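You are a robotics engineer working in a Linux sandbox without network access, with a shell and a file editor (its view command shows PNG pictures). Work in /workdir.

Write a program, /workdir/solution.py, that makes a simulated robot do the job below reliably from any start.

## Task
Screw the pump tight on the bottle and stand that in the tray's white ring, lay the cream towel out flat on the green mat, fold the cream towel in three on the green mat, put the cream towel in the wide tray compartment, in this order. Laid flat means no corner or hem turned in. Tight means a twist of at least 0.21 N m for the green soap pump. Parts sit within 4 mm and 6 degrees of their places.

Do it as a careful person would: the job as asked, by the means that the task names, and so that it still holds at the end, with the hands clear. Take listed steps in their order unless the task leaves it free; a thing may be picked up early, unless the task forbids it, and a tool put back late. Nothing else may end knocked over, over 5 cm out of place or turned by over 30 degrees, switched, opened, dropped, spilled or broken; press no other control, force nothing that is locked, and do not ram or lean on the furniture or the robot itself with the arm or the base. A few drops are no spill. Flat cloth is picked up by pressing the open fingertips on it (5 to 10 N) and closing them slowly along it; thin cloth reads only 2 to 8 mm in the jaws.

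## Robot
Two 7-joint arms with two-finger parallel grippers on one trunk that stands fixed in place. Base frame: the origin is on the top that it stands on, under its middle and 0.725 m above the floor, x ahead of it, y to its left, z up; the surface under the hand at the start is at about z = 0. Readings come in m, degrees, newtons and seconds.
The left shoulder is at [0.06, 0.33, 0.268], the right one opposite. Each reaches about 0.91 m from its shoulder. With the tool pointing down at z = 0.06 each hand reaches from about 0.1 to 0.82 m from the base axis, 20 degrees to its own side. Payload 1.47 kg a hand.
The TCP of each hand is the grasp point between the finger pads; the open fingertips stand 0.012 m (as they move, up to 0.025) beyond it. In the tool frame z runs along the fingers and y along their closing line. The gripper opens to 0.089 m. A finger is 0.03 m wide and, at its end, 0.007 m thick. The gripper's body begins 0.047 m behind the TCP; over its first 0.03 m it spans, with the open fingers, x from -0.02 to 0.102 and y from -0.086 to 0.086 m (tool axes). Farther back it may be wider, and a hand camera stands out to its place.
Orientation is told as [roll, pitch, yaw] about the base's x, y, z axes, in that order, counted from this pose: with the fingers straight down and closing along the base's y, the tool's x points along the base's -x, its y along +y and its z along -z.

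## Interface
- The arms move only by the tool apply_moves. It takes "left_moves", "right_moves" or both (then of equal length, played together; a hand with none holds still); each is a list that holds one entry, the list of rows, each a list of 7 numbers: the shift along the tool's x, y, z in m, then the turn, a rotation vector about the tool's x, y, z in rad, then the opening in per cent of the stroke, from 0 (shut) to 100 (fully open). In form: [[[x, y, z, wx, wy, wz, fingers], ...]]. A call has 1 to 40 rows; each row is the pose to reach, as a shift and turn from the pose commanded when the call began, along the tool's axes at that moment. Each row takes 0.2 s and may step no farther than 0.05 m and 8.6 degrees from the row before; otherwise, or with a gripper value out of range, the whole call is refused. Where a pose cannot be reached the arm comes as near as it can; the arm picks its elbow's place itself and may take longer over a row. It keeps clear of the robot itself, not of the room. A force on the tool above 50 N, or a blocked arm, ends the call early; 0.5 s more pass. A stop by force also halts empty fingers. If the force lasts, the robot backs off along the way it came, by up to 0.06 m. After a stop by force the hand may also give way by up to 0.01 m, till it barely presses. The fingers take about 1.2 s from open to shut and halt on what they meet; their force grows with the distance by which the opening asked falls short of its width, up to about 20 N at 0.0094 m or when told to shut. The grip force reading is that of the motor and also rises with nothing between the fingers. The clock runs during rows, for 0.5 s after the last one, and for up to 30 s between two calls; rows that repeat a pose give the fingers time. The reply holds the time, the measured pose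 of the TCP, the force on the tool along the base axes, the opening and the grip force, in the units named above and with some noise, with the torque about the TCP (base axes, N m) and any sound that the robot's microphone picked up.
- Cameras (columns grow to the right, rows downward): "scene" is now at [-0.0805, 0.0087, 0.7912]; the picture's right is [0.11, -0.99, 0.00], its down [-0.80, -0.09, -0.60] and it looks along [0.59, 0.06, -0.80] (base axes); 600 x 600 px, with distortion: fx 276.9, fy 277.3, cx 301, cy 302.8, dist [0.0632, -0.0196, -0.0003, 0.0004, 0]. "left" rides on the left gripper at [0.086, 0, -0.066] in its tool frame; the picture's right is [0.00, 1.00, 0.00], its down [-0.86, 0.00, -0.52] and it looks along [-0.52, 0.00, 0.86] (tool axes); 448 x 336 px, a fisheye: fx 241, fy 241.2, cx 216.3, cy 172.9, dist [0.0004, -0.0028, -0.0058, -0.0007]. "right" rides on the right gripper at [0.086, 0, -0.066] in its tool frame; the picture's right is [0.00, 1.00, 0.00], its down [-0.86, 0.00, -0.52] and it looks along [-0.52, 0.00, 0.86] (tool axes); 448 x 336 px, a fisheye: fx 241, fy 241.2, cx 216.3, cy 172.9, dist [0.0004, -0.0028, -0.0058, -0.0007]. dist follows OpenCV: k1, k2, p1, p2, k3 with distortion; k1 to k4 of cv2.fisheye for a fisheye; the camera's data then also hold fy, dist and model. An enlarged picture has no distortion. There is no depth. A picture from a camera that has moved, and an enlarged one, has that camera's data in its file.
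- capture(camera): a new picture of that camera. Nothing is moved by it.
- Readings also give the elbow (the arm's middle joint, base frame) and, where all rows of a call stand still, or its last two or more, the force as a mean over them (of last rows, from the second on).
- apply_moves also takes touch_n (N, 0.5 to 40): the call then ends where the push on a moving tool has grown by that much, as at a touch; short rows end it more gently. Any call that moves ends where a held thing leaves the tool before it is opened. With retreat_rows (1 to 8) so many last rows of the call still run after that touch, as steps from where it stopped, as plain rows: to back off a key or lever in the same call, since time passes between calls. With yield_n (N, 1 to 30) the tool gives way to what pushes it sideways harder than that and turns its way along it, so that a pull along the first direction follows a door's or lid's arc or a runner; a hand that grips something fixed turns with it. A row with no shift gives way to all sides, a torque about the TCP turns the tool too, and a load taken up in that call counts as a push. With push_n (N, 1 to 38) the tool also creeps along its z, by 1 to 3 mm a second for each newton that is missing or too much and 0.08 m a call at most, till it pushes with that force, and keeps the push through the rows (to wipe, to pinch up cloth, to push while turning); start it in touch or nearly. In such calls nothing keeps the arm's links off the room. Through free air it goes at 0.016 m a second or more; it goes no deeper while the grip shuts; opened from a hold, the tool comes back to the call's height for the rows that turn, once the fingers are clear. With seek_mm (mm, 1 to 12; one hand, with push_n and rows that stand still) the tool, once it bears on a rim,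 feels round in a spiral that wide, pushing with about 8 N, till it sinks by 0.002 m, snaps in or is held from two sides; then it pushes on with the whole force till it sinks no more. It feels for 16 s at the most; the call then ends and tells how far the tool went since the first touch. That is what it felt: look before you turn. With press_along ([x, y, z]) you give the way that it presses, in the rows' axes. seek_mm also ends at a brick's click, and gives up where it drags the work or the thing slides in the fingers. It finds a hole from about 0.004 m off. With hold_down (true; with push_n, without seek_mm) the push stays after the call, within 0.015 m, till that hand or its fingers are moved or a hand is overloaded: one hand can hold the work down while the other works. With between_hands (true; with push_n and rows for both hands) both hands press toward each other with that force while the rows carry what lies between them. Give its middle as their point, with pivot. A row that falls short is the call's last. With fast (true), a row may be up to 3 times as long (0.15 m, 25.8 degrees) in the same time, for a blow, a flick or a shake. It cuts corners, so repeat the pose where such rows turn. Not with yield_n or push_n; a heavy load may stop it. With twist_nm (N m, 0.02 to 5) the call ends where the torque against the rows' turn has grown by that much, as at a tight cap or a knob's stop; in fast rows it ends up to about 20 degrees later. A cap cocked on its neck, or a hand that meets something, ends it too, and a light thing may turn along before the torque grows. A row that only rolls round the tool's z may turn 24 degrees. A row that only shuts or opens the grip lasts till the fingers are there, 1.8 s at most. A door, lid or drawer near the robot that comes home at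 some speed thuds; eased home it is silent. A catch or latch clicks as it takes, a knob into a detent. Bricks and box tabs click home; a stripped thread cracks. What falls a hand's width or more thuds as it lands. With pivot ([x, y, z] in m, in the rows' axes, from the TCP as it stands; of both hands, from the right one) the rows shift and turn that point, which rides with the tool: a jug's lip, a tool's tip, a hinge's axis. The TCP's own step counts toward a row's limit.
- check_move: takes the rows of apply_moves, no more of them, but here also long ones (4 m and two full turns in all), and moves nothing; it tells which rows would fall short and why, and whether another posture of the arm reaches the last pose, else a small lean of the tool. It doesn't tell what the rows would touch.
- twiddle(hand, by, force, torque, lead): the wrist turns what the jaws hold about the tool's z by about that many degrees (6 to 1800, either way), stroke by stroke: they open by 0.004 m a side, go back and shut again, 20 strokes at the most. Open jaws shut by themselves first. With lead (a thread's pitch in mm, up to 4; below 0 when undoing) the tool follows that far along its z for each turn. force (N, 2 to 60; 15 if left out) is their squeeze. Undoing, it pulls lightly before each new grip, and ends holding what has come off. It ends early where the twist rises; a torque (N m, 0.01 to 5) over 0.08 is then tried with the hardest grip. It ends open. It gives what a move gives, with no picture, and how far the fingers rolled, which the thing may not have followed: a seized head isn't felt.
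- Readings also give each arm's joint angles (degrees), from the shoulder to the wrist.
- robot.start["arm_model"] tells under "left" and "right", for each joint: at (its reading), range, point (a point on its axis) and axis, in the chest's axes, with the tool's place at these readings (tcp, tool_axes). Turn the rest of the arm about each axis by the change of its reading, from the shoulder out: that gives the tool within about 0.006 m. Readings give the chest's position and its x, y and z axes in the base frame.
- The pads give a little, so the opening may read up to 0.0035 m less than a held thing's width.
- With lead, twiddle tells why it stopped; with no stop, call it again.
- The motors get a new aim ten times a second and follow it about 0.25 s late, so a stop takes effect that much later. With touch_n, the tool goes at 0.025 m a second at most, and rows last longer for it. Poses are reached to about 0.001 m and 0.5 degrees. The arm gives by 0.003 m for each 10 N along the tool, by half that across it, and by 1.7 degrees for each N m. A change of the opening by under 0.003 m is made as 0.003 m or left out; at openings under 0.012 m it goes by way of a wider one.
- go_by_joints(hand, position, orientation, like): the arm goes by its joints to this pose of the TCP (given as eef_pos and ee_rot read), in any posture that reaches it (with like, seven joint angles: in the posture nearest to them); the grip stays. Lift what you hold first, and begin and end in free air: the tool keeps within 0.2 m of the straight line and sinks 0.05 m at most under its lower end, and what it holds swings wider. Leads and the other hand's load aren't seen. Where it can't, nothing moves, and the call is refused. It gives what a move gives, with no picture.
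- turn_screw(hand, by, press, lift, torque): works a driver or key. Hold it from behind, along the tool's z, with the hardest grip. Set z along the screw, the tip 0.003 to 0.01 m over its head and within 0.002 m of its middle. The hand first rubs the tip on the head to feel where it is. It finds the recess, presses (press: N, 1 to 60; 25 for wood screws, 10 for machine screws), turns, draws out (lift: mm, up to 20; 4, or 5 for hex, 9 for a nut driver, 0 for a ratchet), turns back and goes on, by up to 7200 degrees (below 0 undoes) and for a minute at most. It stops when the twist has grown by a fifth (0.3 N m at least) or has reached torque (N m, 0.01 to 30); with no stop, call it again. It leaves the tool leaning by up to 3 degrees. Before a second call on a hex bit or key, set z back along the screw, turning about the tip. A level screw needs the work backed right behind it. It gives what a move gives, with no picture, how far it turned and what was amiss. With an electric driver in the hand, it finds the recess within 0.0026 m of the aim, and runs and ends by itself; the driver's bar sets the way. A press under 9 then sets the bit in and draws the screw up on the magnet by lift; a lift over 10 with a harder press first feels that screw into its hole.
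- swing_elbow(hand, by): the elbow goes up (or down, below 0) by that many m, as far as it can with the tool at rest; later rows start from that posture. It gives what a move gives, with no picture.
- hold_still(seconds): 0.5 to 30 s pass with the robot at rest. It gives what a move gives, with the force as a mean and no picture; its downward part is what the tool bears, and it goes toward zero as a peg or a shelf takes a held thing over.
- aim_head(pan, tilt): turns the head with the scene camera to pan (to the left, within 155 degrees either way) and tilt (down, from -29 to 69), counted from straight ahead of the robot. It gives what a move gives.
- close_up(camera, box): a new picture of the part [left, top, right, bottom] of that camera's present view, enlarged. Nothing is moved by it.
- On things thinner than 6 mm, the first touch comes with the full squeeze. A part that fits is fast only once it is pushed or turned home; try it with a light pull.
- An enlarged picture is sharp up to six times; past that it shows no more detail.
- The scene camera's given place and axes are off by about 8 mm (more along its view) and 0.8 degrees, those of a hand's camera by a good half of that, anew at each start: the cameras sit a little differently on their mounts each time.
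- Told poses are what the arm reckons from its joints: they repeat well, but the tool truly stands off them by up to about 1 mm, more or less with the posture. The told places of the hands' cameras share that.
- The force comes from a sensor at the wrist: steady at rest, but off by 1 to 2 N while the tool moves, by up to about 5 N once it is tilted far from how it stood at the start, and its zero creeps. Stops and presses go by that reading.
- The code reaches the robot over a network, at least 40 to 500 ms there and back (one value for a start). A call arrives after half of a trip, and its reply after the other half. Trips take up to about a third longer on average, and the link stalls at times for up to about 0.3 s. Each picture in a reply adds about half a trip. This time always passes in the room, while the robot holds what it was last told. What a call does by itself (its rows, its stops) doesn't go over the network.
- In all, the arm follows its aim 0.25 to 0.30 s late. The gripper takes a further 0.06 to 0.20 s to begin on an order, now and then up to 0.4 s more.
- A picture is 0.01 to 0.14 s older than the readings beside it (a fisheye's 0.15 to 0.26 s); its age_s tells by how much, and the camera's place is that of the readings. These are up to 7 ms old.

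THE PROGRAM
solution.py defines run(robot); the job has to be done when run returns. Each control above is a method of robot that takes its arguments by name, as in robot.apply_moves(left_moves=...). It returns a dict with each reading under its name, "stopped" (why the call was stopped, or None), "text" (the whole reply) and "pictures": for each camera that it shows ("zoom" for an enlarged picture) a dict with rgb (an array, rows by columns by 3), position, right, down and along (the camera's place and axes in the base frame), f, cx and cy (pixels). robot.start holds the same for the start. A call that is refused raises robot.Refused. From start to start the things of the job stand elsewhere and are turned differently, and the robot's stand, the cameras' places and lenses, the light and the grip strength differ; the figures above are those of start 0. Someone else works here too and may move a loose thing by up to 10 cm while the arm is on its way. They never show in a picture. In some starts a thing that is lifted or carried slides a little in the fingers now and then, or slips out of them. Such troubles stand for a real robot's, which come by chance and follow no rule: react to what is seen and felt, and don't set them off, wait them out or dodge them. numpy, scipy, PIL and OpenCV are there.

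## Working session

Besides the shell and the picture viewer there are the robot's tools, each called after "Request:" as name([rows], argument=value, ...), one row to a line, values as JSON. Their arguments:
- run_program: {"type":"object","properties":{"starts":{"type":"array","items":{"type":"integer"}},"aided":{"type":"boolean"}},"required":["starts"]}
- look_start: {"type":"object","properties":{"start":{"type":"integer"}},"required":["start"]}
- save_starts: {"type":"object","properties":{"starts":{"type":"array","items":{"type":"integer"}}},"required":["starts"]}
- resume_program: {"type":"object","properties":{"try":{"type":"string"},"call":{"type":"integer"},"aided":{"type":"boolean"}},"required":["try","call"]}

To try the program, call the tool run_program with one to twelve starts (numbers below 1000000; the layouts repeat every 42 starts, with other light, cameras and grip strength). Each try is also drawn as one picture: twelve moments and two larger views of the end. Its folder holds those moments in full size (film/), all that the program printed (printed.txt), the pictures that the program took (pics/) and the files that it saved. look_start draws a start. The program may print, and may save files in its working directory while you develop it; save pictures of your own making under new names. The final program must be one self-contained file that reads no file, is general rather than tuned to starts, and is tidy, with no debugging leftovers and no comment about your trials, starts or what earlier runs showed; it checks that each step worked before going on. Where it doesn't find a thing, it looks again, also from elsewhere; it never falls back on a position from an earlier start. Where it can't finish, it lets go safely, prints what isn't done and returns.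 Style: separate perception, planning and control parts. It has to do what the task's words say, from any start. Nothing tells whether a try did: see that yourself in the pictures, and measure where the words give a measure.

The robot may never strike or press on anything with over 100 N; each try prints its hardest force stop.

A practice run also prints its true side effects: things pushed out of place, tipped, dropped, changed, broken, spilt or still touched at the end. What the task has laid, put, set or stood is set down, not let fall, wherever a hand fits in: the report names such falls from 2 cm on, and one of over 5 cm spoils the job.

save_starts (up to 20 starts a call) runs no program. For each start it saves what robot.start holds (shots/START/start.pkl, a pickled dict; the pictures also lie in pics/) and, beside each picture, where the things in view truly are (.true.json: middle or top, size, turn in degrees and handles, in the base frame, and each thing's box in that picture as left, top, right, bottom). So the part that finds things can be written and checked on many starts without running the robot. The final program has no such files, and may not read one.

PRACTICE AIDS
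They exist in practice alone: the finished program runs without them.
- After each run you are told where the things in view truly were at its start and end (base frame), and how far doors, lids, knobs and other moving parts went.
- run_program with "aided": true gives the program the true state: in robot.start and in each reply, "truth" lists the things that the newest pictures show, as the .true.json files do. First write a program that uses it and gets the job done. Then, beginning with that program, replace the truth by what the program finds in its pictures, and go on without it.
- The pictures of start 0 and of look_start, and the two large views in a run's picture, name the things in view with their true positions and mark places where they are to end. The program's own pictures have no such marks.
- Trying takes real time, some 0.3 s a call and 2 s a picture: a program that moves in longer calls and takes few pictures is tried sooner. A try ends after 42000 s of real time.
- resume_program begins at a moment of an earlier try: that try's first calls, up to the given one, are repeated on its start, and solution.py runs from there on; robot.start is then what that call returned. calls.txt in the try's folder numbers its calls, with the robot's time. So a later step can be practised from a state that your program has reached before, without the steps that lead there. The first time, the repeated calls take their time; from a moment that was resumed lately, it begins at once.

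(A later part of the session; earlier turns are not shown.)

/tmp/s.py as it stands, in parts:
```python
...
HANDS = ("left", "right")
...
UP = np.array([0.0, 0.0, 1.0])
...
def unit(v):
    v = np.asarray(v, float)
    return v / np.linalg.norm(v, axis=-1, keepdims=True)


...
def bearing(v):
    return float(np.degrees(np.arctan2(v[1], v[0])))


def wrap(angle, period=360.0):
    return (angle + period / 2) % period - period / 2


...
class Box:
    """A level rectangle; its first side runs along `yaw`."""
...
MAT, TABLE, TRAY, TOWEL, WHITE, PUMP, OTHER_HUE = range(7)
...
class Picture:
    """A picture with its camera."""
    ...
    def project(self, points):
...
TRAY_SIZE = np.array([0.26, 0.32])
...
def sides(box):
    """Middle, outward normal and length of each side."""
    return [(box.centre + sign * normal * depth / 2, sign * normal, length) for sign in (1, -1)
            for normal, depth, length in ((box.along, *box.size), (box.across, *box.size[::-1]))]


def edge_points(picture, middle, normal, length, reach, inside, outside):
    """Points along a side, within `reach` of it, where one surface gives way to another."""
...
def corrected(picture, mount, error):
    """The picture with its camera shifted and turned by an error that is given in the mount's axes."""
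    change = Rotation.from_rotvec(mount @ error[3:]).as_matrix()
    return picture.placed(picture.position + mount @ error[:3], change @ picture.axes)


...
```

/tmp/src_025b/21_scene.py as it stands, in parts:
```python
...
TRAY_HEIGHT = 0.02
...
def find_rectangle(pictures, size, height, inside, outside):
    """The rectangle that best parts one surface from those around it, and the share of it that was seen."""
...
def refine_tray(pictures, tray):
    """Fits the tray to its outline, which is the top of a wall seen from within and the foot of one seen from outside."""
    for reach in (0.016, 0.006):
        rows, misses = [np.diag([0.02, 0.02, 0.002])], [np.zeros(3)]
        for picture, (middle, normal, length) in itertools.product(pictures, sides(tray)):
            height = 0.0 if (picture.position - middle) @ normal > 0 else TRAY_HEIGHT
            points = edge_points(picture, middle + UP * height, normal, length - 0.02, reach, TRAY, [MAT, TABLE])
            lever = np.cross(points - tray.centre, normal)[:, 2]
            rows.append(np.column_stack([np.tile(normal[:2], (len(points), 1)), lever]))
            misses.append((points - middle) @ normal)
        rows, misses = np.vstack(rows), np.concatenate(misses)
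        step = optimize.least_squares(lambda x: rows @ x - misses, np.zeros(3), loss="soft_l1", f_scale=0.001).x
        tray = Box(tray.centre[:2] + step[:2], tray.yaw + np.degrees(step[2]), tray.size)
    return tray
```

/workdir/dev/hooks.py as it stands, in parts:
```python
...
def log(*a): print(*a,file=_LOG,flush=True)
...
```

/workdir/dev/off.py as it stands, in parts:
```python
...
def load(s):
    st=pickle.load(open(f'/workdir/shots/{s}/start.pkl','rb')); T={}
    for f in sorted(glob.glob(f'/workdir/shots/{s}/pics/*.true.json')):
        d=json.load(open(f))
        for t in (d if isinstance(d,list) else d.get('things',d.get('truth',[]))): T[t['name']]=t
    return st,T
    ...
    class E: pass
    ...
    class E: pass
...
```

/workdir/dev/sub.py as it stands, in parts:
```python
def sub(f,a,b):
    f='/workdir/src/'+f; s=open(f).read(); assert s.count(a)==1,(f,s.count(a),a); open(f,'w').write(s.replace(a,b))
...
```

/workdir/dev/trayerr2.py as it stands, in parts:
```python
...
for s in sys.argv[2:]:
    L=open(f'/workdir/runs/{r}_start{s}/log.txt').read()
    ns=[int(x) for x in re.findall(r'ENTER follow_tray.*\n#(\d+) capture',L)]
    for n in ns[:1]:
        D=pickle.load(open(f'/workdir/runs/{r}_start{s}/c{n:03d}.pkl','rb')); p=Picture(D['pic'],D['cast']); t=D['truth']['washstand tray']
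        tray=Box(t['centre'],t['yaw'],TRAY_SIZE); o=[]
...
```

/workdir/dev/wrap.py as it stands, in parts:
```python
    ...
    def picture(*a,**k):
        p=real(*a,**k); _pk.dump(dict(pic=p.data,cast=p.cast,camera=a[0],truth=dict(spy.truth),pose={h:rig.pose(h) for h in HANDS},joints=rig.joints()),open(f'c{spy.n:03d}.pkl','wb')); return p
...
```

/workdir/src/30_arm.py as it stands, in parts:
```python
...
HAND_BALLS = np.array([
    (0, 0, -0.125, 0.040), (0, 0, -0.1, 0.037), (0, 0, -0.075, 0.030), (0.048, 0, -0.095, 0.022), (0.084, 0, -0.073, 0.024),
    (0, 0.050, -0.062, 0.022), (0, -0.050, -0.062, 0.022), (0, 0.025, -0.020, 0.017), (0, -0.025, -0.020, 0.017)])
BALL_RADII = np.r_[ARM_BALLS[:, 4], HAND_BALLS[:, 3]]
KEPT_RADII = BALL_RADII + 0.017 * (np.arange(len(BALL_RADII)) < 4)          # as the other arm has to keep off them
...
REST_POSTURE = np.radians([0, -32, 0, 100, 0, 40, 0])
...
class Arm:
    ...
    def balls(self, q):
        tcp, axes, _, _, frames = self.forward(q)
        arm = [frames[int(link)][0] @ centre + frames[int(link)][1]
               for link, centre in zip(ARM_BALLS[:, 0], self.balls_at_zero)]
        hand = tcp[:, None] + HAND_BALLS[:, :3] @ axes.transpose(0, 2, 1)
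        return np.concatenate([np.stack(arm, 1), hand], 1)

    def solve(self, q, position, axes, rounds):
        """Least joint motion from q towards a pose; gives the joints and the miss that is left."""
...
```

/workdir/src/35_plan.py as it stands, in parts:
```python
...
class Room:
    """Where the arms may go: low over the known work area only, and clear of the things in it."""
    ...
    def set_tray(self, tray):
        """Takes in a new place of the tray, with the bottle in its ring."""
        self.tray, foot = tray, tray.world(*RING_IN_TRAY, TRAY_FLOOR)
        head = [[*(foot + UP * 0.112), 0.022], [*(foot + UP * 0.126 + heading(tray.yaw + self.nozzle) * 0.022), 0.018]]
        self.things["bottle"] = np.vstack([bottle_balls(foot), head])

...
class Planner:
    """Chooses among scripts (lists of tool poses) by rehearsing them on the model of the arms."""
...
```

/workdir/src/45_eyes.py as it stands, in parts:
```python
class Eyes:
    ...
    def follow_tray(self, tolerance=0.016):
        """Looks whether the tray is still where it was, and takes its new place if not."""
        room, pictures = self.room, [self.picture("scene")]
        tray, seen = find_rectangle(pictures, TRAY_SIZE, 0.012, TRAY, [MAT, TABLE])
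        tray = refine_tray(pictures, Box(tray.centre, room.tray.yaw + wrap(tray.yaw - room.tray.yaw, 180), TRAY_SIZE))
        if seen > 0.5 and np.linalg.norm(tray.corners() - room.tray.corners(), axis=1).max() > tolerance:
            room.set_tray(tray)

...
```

```bash
cd /workdir; cat > /tmp/k.py <<'E'
exec(open('/workdir/dev/off.py').read())
D=pickle.load(open('/workdir/runs/026_start237/c233.pkl','rb'))
st,T=load(27); pl=Planner(st,Room())
t=D['truth']; print({k:(v['centre'],v.get('yaw')) for k,v in t.items() if 'pump' in k or 'bottle' in k})
room=Room(); room.nozzle=-70; tr=t['washstand tray']; room.set_tray(Box(tr['centre'],tr['yaw'],TRAY_SIZE)); B=room.things['bottle']; print(B)
for hand,path in (('left',[(0.31,-0.2047,0.125),(0.31,-0.2047,0.06),(0.31,-0.2047,0.03),(0.31,-0.195,0.06),(0.31,-0.15,0.095),(0.31,-0.1,0.105),(0.31,0,0.036),(0.3264,0,0.133)]),):
    arm=pl.arms[hand]; q=D['joints'][hand][None]; ax=D['pose'][hand][1]; print(np.degrees(q))
    for p in path:
        q,m=arm.solve(q,np.array([p]),ax[None],10); b=arm.balls(q)[0]
        g=np.linalg.norm(b[:,None]-B[None,:,:3],axis=-1)-BALL_RADII[:,None]-B[None,:,3]
        i=np.argsort(g.min(1))[:3]; print(p,[(int(k),int(g[k].argmin()),round(g[k].min(),4),b[k].round(3).tolist()) for k in i])
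# swings
q0=q[0]
for nm,a,bq in (('to rest',q0,REST_POSTURE),('from rest',REST_POSTURE,D['joints']['left'])):
    b=arm.balls(np.linspace(a,bq,40)); g=np.linalg.norm(b[:,:,None]-B[None,None,:,:3],axis=-1)-BALL_RADII[None,:,None]-B[None,None,:,3]; print(nm,g.min(),np.unravel_index(g.argmin(),g.shape))
arm=pl.arms['right']; q0=D['joints']['right']; print(np.degrees(q0))
q=q0[None]; ax=D['pose']['right'][1]
for p in [(0.1158,-0.1986,0.0315),(0.1158,-0.1,0.1),(0.1161,-0.0021,0.0373),(0.1303,0.004,0.1309)]:
    q,m=arm.solve(q,np.array([p]),ax[None],10); b=arm.balls(q)[0]
    g=np.linalg.norm(b[:,None]-B[None,:,:3],axis=-1)-BALL_RADII[:,None]-B[None,:,3]; print('right',p,g.min())
b=arm.balls(np.linspace(q[0],REST_POSTURE,40)); g=np.linalg.norm(b[:,:,None]-B[None,None,:,:3],axis=-1)-BALL_RADII[None,:,None]-B[None,None,:,3]; print('right to rest',g.min(),np.unravel_index(g.argmin(),g.shape))
p=Picture(D['pic'],D['cast']); cv2.imwrite('/tmp/a.png',p.rgb[:,:,::-1])
E
python3 /tmp/k.py; ls runs/026_start237/film
```

```text
{'ribbed bottle': ([0.414, -0.186, 0.051], 156.0), 'green soap pump': ([0.414, -0.186, 0.059], -79.0), 'green soap pump head': ([0.415, -0.193, 0.123], None)}
[[ 0.4148 -0.1854  0.025   0.028 ]
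 [ 0.4148 -0.1854  0.055   0.028 ]
 [ 0.4148 -0.1854  0.085   0.02  ]
 [ 0.4148 -0.1854  0.117   0.022 ]
 [ 0.4187 -0.207   0.131   0.018 ]]
[[  46.2   40.8   15.4   77.9   11.5   75.9 -125.7]]
(0.31, -0.2047, 0.125) [(20, 4, np.float64(0.0508), [0.342, -0.205, 0.193]), (19, 4, np.float64(0.0526), [0.352, -0.205, 0.216]), (25, 3, np.float64(0.0607), [0.319, -0.18, 0.143])]
(0.31, -0.2047, 0.06) [(18, 4, np.float64(0.0121), [0.363, -0.205, 0.173]), (19, 4, np.float64(0.0143), [0.352, -0.205, 0.151]), (20, 3, np.float64(0.0245), [0.342, -0.205, 0.128])]
(0.31, -0.2047, 0.03) [(18, 4, np.float64(-0.0008), [0.363, -0.205, 0.143]), (17, 4, np.float64(0.0066), [0.385, -0.205, 0.191]), (19, 3, np.float64(0.0067), [0.352, -0.205, 0.121])]
(0.31, -0.195, 0.06) [(19, 3, np.float64(0.0127), [0.352, -0.195, 0.151]), (18, 4, np.float64(0.013), [0.363, -0.195, 0.173]), (20, 3, np.float64(0.0226), [0.342, -0.195, 0.128])]
(0.31, -0.15, 0.095) [(19, 3, np.float64(0.0403), [0.352, -0.15, 0.186]), (20, 3, np.float64(0.0413), [0.342, -0.15, 0.163]), (24, 3, np.float64(0.0436), [0.336, -0.2, 0.151])]
(0.31, -0.1, 0.105) [(24, 3, np.float64(0.0534), [0.336, -0.15, 0.161]), (19, 3, np.float64(0.0727), [0.352, -0.1, 0.196]), (20, 3, np.float64(0.0735), [0.342, -0.1, 0.173])]
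(0.31, 0, 0.036) [(24, 1, np.float64(0.1111), [0.336, -0.05, 0.092]), (18, 3, np.float64(0.1329), [0.363, -0.0, 0.149]), (19, 3, np.float64(0.1367), [0.352, -0.0, 0.127])]
(0.3264, 0, 0.133) [(24, 3, np.float64(0.1218), [0.352, -0.05, 0.189]), (26, 3, np.float64(0.1436), [0.335, -0.025, 0.151]), (20, 3, np.float64(0.1591), [0.358, -0.0, 0.201])]
to rest 0.1217541308462059 (np.int64(0), np.int64(24), np.int64(3))
from rest 0.034480618894479745 (np.int64(36), np.int64(26), np.int64(4))
[ 28.4 -46.4  20.6 169.1  23.4  81.3  11.6]
right (0.1158, -0.1986, 0.0315) 0.14743076879520864
right (0.1158, -0.1, 0.1) 0.18642370981161033
right (0.1161, -0.0021, 0.0373) 0.21308773270845235
right (0.1303, 0.004, 0.1309) 0.24765535476257491
right to rest 0.2022642345525522 (np.int64(9), np.int64(23), np.int64(3))
00_0s.png
01_35s.png
02_80s.png
03_117s.png
04_164s.png
05_229s.png
06_274s.png
07_381s.png
08_529s.png
09_625s.png
10_701s.png
11_784s.png
```

View /tmp/a.png

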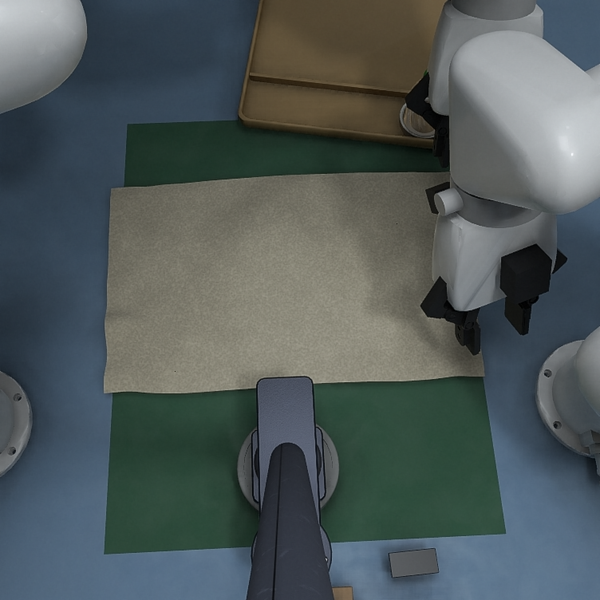

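```bash
cd /workdir; cat > /tmp/k.py <<'E'
exec(open('/workdir/dev/off.py').read())
import re
st,T=load(27); pl=Planner(st,Room()); ims=[]
cands=[]
for f in sorted(glob.glob('/workdir/runs/026_start*/c*.pkl')):
    D=pickle.load(open(f,'rb'))
    if D['camera']!='scene': continue
    p=Picture(D['pic'],D['cast'])
    for h in HANDS:
        pos,ax=D['pose'][h]; w=pos-ax[:,2]*0.13; u=p.project(w)
        if pos[2]<0.25 and (u>90).all() and (u<510).all():
            v=ax.T@unit(p.position-w); cands.append((f,h,bearing(v),v[2]))
print(len(cands))
pick=[]
for want in range(-180,180,30):
    c=min(cands,key=lambda c:abs(wrap(c[2]-want))/20+abs(c[3])*3); pick.append(c)
for f,h,b,vz in pick:
    D=pickle.load(open(f,'rb')); p=Picture(D['pic'],D['cast']); pos,ax=D['pose'][h]; w=pos-ax[:,2]*0.11; u=p.project(w); d=np.linalg.norm(w-p.position); R=int(p.f*0.15/d); K=200/R
    M=np.array([[K,0,200-K*u[0]],[0,K,200-K*u[1]]]); im=cv2.warpAffine(np.ascontiguousarray(p.rgb[:,:,::-1]),M,(400,400),flags=cv2.INTER_CUBIC)
    im=np.clip(im*1.3,0,255).astype(np.uint8)
    balls=pl.arms[h].balls(D['joints'][h][None])[0]
    for k in range(15,len(balls)):
        c=p.project(balls[k])*K+M[:,2]; r=K*p.f*BALL_RADII[k]/((balls[k]-p.position)@p.axes[:,2]); cv2.circle(im,(int(c[0]),int(c[1])),int(r),(0,0,255) if k>=18 else (255,0,0),1)
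    cv2.putText(im,f'{f[-12:-4]} {h[0]} {b:.0f} {vz:.2f}',(2,14),0,0.5,(0,255,255),1); ims.append(im)
cv2.imwrite('/tmp/a.png',np.vstack([np.hstack(ims[i:i+4]) for i in range(0,12,4)]))
E
python3 /tmp/k.py
```

```text
61
```

View /tmp/a.png

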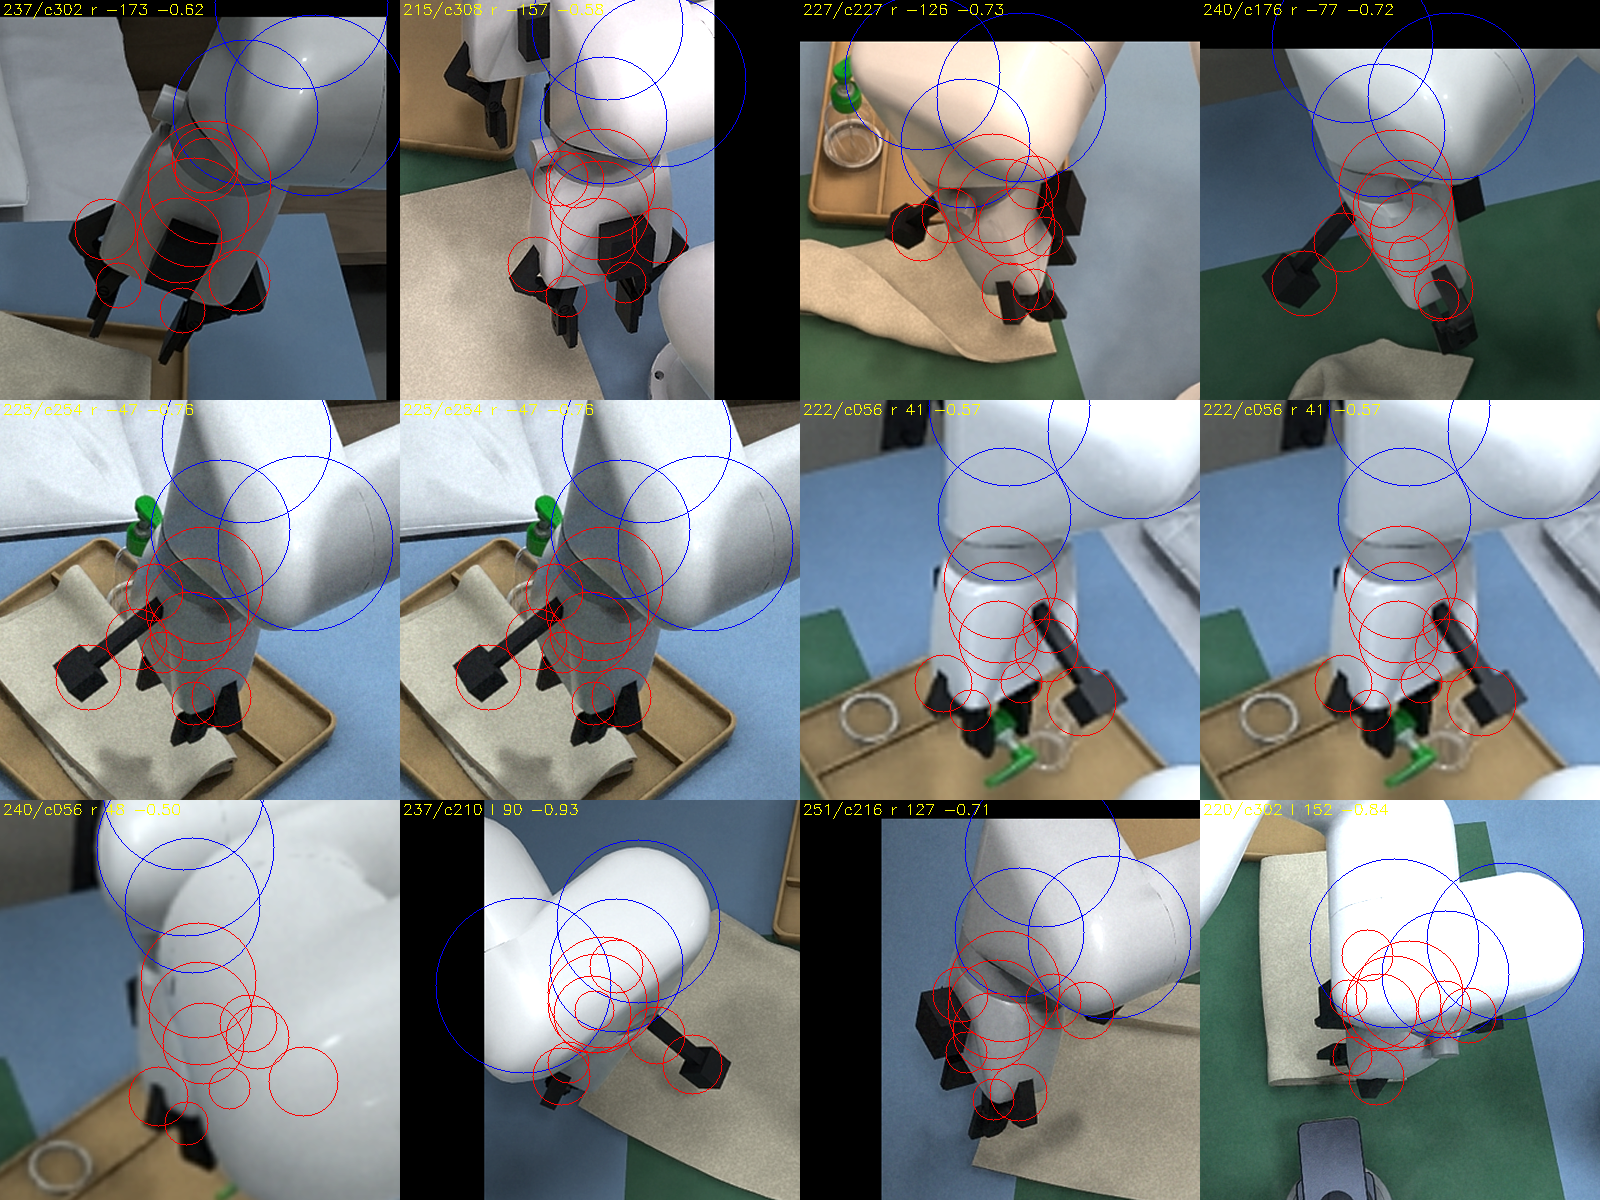

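```bash
cd /workdir; cp -r src /tmp/src_026; python3 - <<'E'
exec(open('/workdir/dev/sub.py').read())
sub('30_arm.py',"""    (0, 0, -0.125, 0.040), (0, 0, -0.1, 0.037), (0, 0, -0.075, 0.030), (0.048, 0, -0.095, 0.022), (0.084, 0, -0.073, 0.024),
""","""    (0, 0, -0.125, 0.040), (0, 0, -0.1, 0.037), (0, 0, -0.075, 0.030), (0.048, 0, -0.095, 0.022), (0.084, 0, -0.073, 0.024),
    (-0.04, 0, -0.118, 0.029), (0, -0.045, -0.138, 0.018), (0, 0.028, -0.108, 0.026), (0, -0.028, -0.108, 0.026),
""")
E
sed -i 's/(0,0,255) if k>=18 else/(0,255,0) if 23<=k<=26 else (0,0,255) if k>=18 else/' /tmp/k.py; python3 /tmp/k.py
```

```text
61
```

View /tmp/a.png

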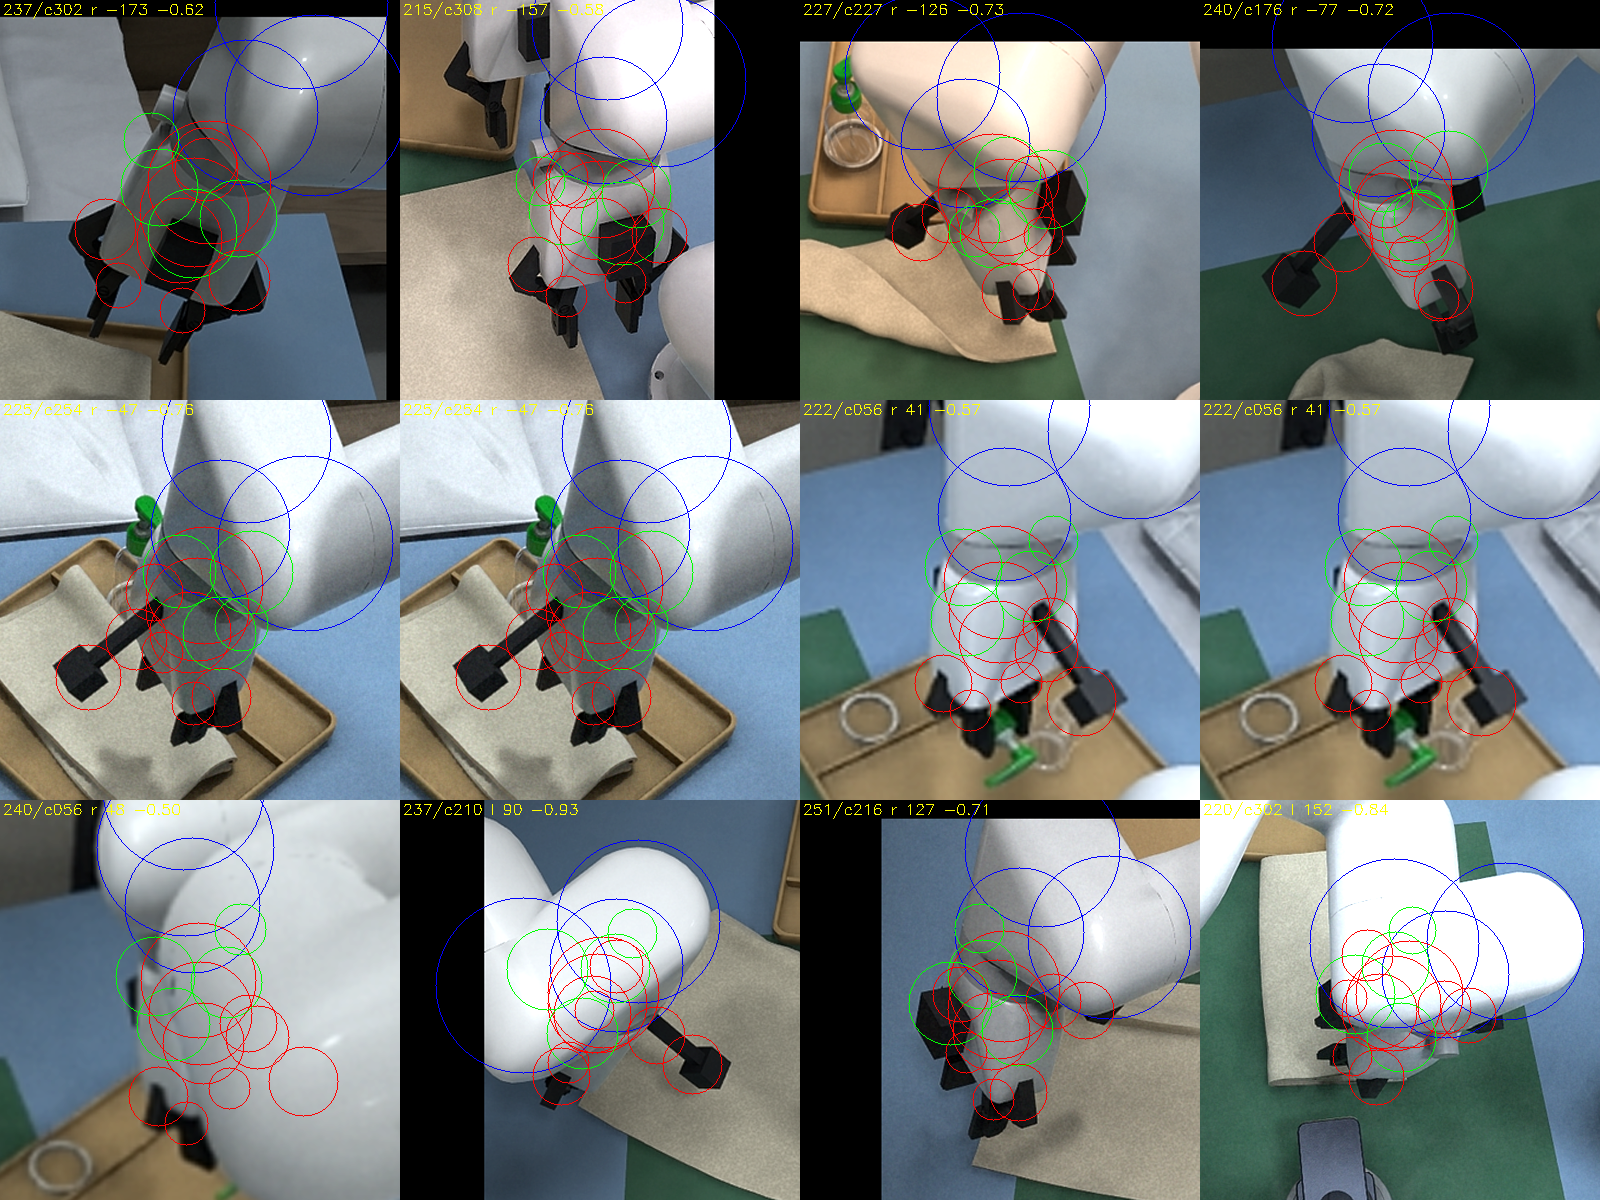

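```bash
cd /workdir; python3 - <<'E'
exec(open('/workdir/dev/sub.py').read())
sub('30_arm.py',"""    (-0.04, 0, -0.118, 0.029), (0, -0.045, -0.138, 0.018), (0, 0.028, -0.108, 0.026), (0, -0.028, -0.108, 0.026),
""","""    (-0.04, 0, -0.104, 0.03), (0, 0.028, -0.108, 0.026), (0, -0.028, -0.108, 0.026),
""")
E
cat > dev/trayerr3.py <<'E'
# per-side residuals of the tray's outline in survey pictures and later head pictures
import sys,re
exec(open('/workdir/dev/off.py').read())
rows=[]
for d in sorted(glob.glob('/workdir/runs/02[56]_start*')):
    L=open(d+'/log.txt').read(); st=[eval(x[6:]) for x in L.split('\n') if x.startswith('STATE')]
    if not st: continue
    st=st[0]; P=[]
    for f in sorted(glob.glob(d+'/p0[0-2]*.pkl')):
        D=pickle.load(open(f,'rb')); c=D['camera']
        if 'dist' not in D['pic'] or 'washstand tray' not in D['truth']: continue
        p=Picture(D['pic'],st['casts'][c]); P.append((c,corrected(p,p.axes,np.array(st['errors'][c])),D['truth']['washstand tray'],'survey'))
    for n in [int(x) for x in re.findall(r'ENTER follow_tray.*\n#(\d+) capture',L)][:2]:
        D=pickle.load(open(d+f'/c{n:03d}.pkl','rb')); P.append(('scene',Picture(D['pic'],D['cast']),D['truth']['washstand tray'],'later'))
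    rows.append((d,P))
pickle.dump([(d,[(c,p.data,p.cast,t,w) for c,p,t,w in P]) for d,P in rows],open('/tmp/traypics.pkl','wb'))
R=[]
for d,P in rows:
    for c,p,t,w in P:
        tray=Box(t['centre'],t['yaw'],TRAY_SIZE)
        for middle,normal,length in sides(tray):
            off=p.position-middle; tan=off@normal/off[2]; near=tan>0; h=0 if near else 0.02
            pts=edge_points(p,middle+UP*h,normal,length-0.02,0.012,TRAY,[MAT,TABLE])
            if len(pts)>8: R.append((c=='scene',tan,np.median((pts-middle)@normal),len(pts)))
R=np.array(R)
for sc in (1,0):
    for near in (1,0):
        r=R[(R[:,0]==sc)&((R[:,1]>0)==near)]; A=np.c_[np.ones(len(r)),r[:,1]]; x=np.linalg.lstsq(A,r[:,2],rcond=None)[0]
        print('scene' if sc else 'hand','near' if near else 'far',len(r),x,'rms',np.std(r[:,2]-A@x))
E
python3 dev/trayerr3.py
```

```text
scene near 121 [-0.0015 -0.0105] rms 0.00133569654923919
scene far 103 [-0.0002  0.0029] rms 0.0012998666595444954
hand near 243 [-0.0015 -0.0111] rms 0.0017157391187958245
hand far 215 [-0.0001  0.0032] rms 0.0015223675617704441
```

```bash
cd /workdir; python3 - <<'E'
exec(open('/workdir/dev/sub.py').read())
sub('21_scene.py','''    """Fits the tray to its outline, which is the top of a wall seen from within and the foot of one seen from outside."""''','''    """Fits the tray to its outline, which shows just under the rounded top of its walls."""''')
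sub('21_scene.py','''            height = 0.0 if (picture.position - middle) @ normal > 0 else TRAY_HEIGHT
            points = edge_points(picture, middle + UP * height, normal''','''            points = edge_points(picture, middle + UP * 0.72 * TRAY_HEIGHT, normal''')
E
cat > /tmp/k2.py <<'E'
exec(open('/workdir/dev/off.py').read())
rows=pickle.load(open('/tmp/traypics.pkl','rb')); E=[];F=[]
for d,P in rows:
    sv=[Picture(p,c) for _,p,c,t,w in P if w=='survey']; t=P[0][3]
    tr=refine_tray(sv,Box(np.array(t['centre'])+[0.004,-0.003,0],t['yaw']+1.5,TRAY_SIZE)); o=[d[-3:],(tr.centre[:2]-t['centre'][:2]).round(4),round(tr.yaw-t['yaw'],1)]; E.append(o[1])
    for _,p,c,t,w in P:
        if w=='later':
            p=Picture(p,c); tr,seen=find_rectangle([p],TRAY_SIZE,0.012,TRAY,[MAT,TABLE]); tr=refine_tray([p],tr); o+=[(tr.centre[:2]-t['centre'][:2]).round(4),round(wrap(tr.yaw-t['yaw'],180),1)]; F.append(o[-2])
    print(*o)
print(np.mean(E,0),np.std(E,0),np.mean(F,0),np.std(F,0))
E
python3 /tmp/k2.py; sed -n 135,148p src/22_pump_see.py
```

```text
126 [-0.0008 -0.0002] 0.0 [-0.0051  0.0005] -0.5 [-0.0054  0.0008] -0.6
127 [-0.0007 -0.0009] 0.1 [-0.0028  0.0004] 0.2 [-0.0032  0.0005] 0.2
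128 [-0.0002 -0.0001] -0.5 [-0.002   0.0003] -0.5 [-0.0023  0.0003] -0.5
131 [0.0011 0.0014] -0.1 [0.0001 0.0017] 0.1 [-0.0041  0.0031] 0.6
136 [-0.0001  0.0025] 0.1 [-0.001   0.0004] -0.0 [-0.0006  0.0012] 0.2
137 [ 0.     -0.0002] -0.3 [ 0.0006 -0.0006] -0.0 [ 0.0005 -0.0008] -0.2
143 [0.0005 0.0012] -0.5 [-0.0011  0.0025] -0.6 [-0.0014  0.0027] -0.2
145 [ 0.0018 -0.0007] -0.4 [ 0.0012 -0.0005] -0.5 [0.0008 0.0002] -0.4
153 [0.0021 0.0012] -0.2 [0.0006 0.0028] -0.2 [-0.001   0.0041] 0.4
154 [-0.0001  0.0006] 0.1 [-0.0008  0.0014] 0.1 [-0.0009  0.0014] 0.0
162 [ 0.0015 -0.0007] -0.1 [ 0.0031 -0.0013] -0.4 [ 0.0022 -0.0016] -0.3
167 [0.0024 0.0005] 0.2 [0.0012 0.0005] 0.2 [0.0011 0.0005] 0.2
215 [ 0.0011 -0.0002] 0.1 [0.0002 0.0007] 0.2 [-0.0011  0.0017] 0.0
220 [0.0012 0.0011] -0.0 [-0.0003  0.001 ] -0.0 [-0.0015  0.0014] 0.0
221 [ 0.0007 -0.    ] -0.4 [0.0026 0.    ] -0.2 [ 0.0026 -0.    ] -0.2
222 [-0.0001  0.0006] -0.5 [0.0029 0.001 ] -0.4 [0.0028 0.001 ] -0.4
225 [ 0.0016 -0.0011] -0.2 [ 0.0015 -0.001 ] -0.3 [ 0.0015 -0.0007] -0.3
227 [0.0005 0.0001] -0.7 [-0.0008  0.0012] -0.5 [-0.002  0.001] -0.2
229 [ 0.     -0.0006] -0.5 [ 0.0001 -0.0002] -0.2 [-0.0041  0.0024] 0.7
234 [ 0.0008 -0.0016] -0.3 [-0.0022 -0.0012] -0.5 [-0.0032 -0.0014] -0.5
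237 [0.0007 0.0008] -0.4 [-0.      0.0016] -0.4 [-0.0025  0.0015] -0.0
240 [-0.0011  0.0015] 0.0 [-0.0013  0.0018] -0.1 [-0.0013  0.0018] -0.1
246 [ 0.0008 -0.0001] -0.0 [ 0.0007 -0.0005] -0.4 [-0.0014 -0.0006] -0.2
251 [0.0013 0.0003] 0.3 [0.0008 0.0001] 0.6 [-0.0023  0.0009] 1.0
[0.0006 0.0002] [0.0009 0.0009] [-0.0006  0.0007] [0.0021 0.0012]
    middle = grid[margin:-margin, margin:-margin].reshape(-1, 3)[scores.argmax()]
    for step in (cell / 2, cell / 8):
        near = middle + np.array([(i, j, 0) for i in range(-4, 5) for j in range(-4, 5)]) * step
        scores = sum(contrast(*(picture.sample(rim[:, None] + near, light) for rim in rims)) for rims in offsets)
        middle = near[scores.argmax()]
    return middle, float(scores.max())


def oriented_tray(tray, ring):
    """The tray turned so that its wide compartment lies along its first axis, and set by its ring."""
    yaw = tray.yaw + (180 if tray.local(ring)[0] > 0 else 0)
    return Box(Box(ring, yaw, tray.size).world(*-RING_IN_TRAY), yaw, tray.size)
```

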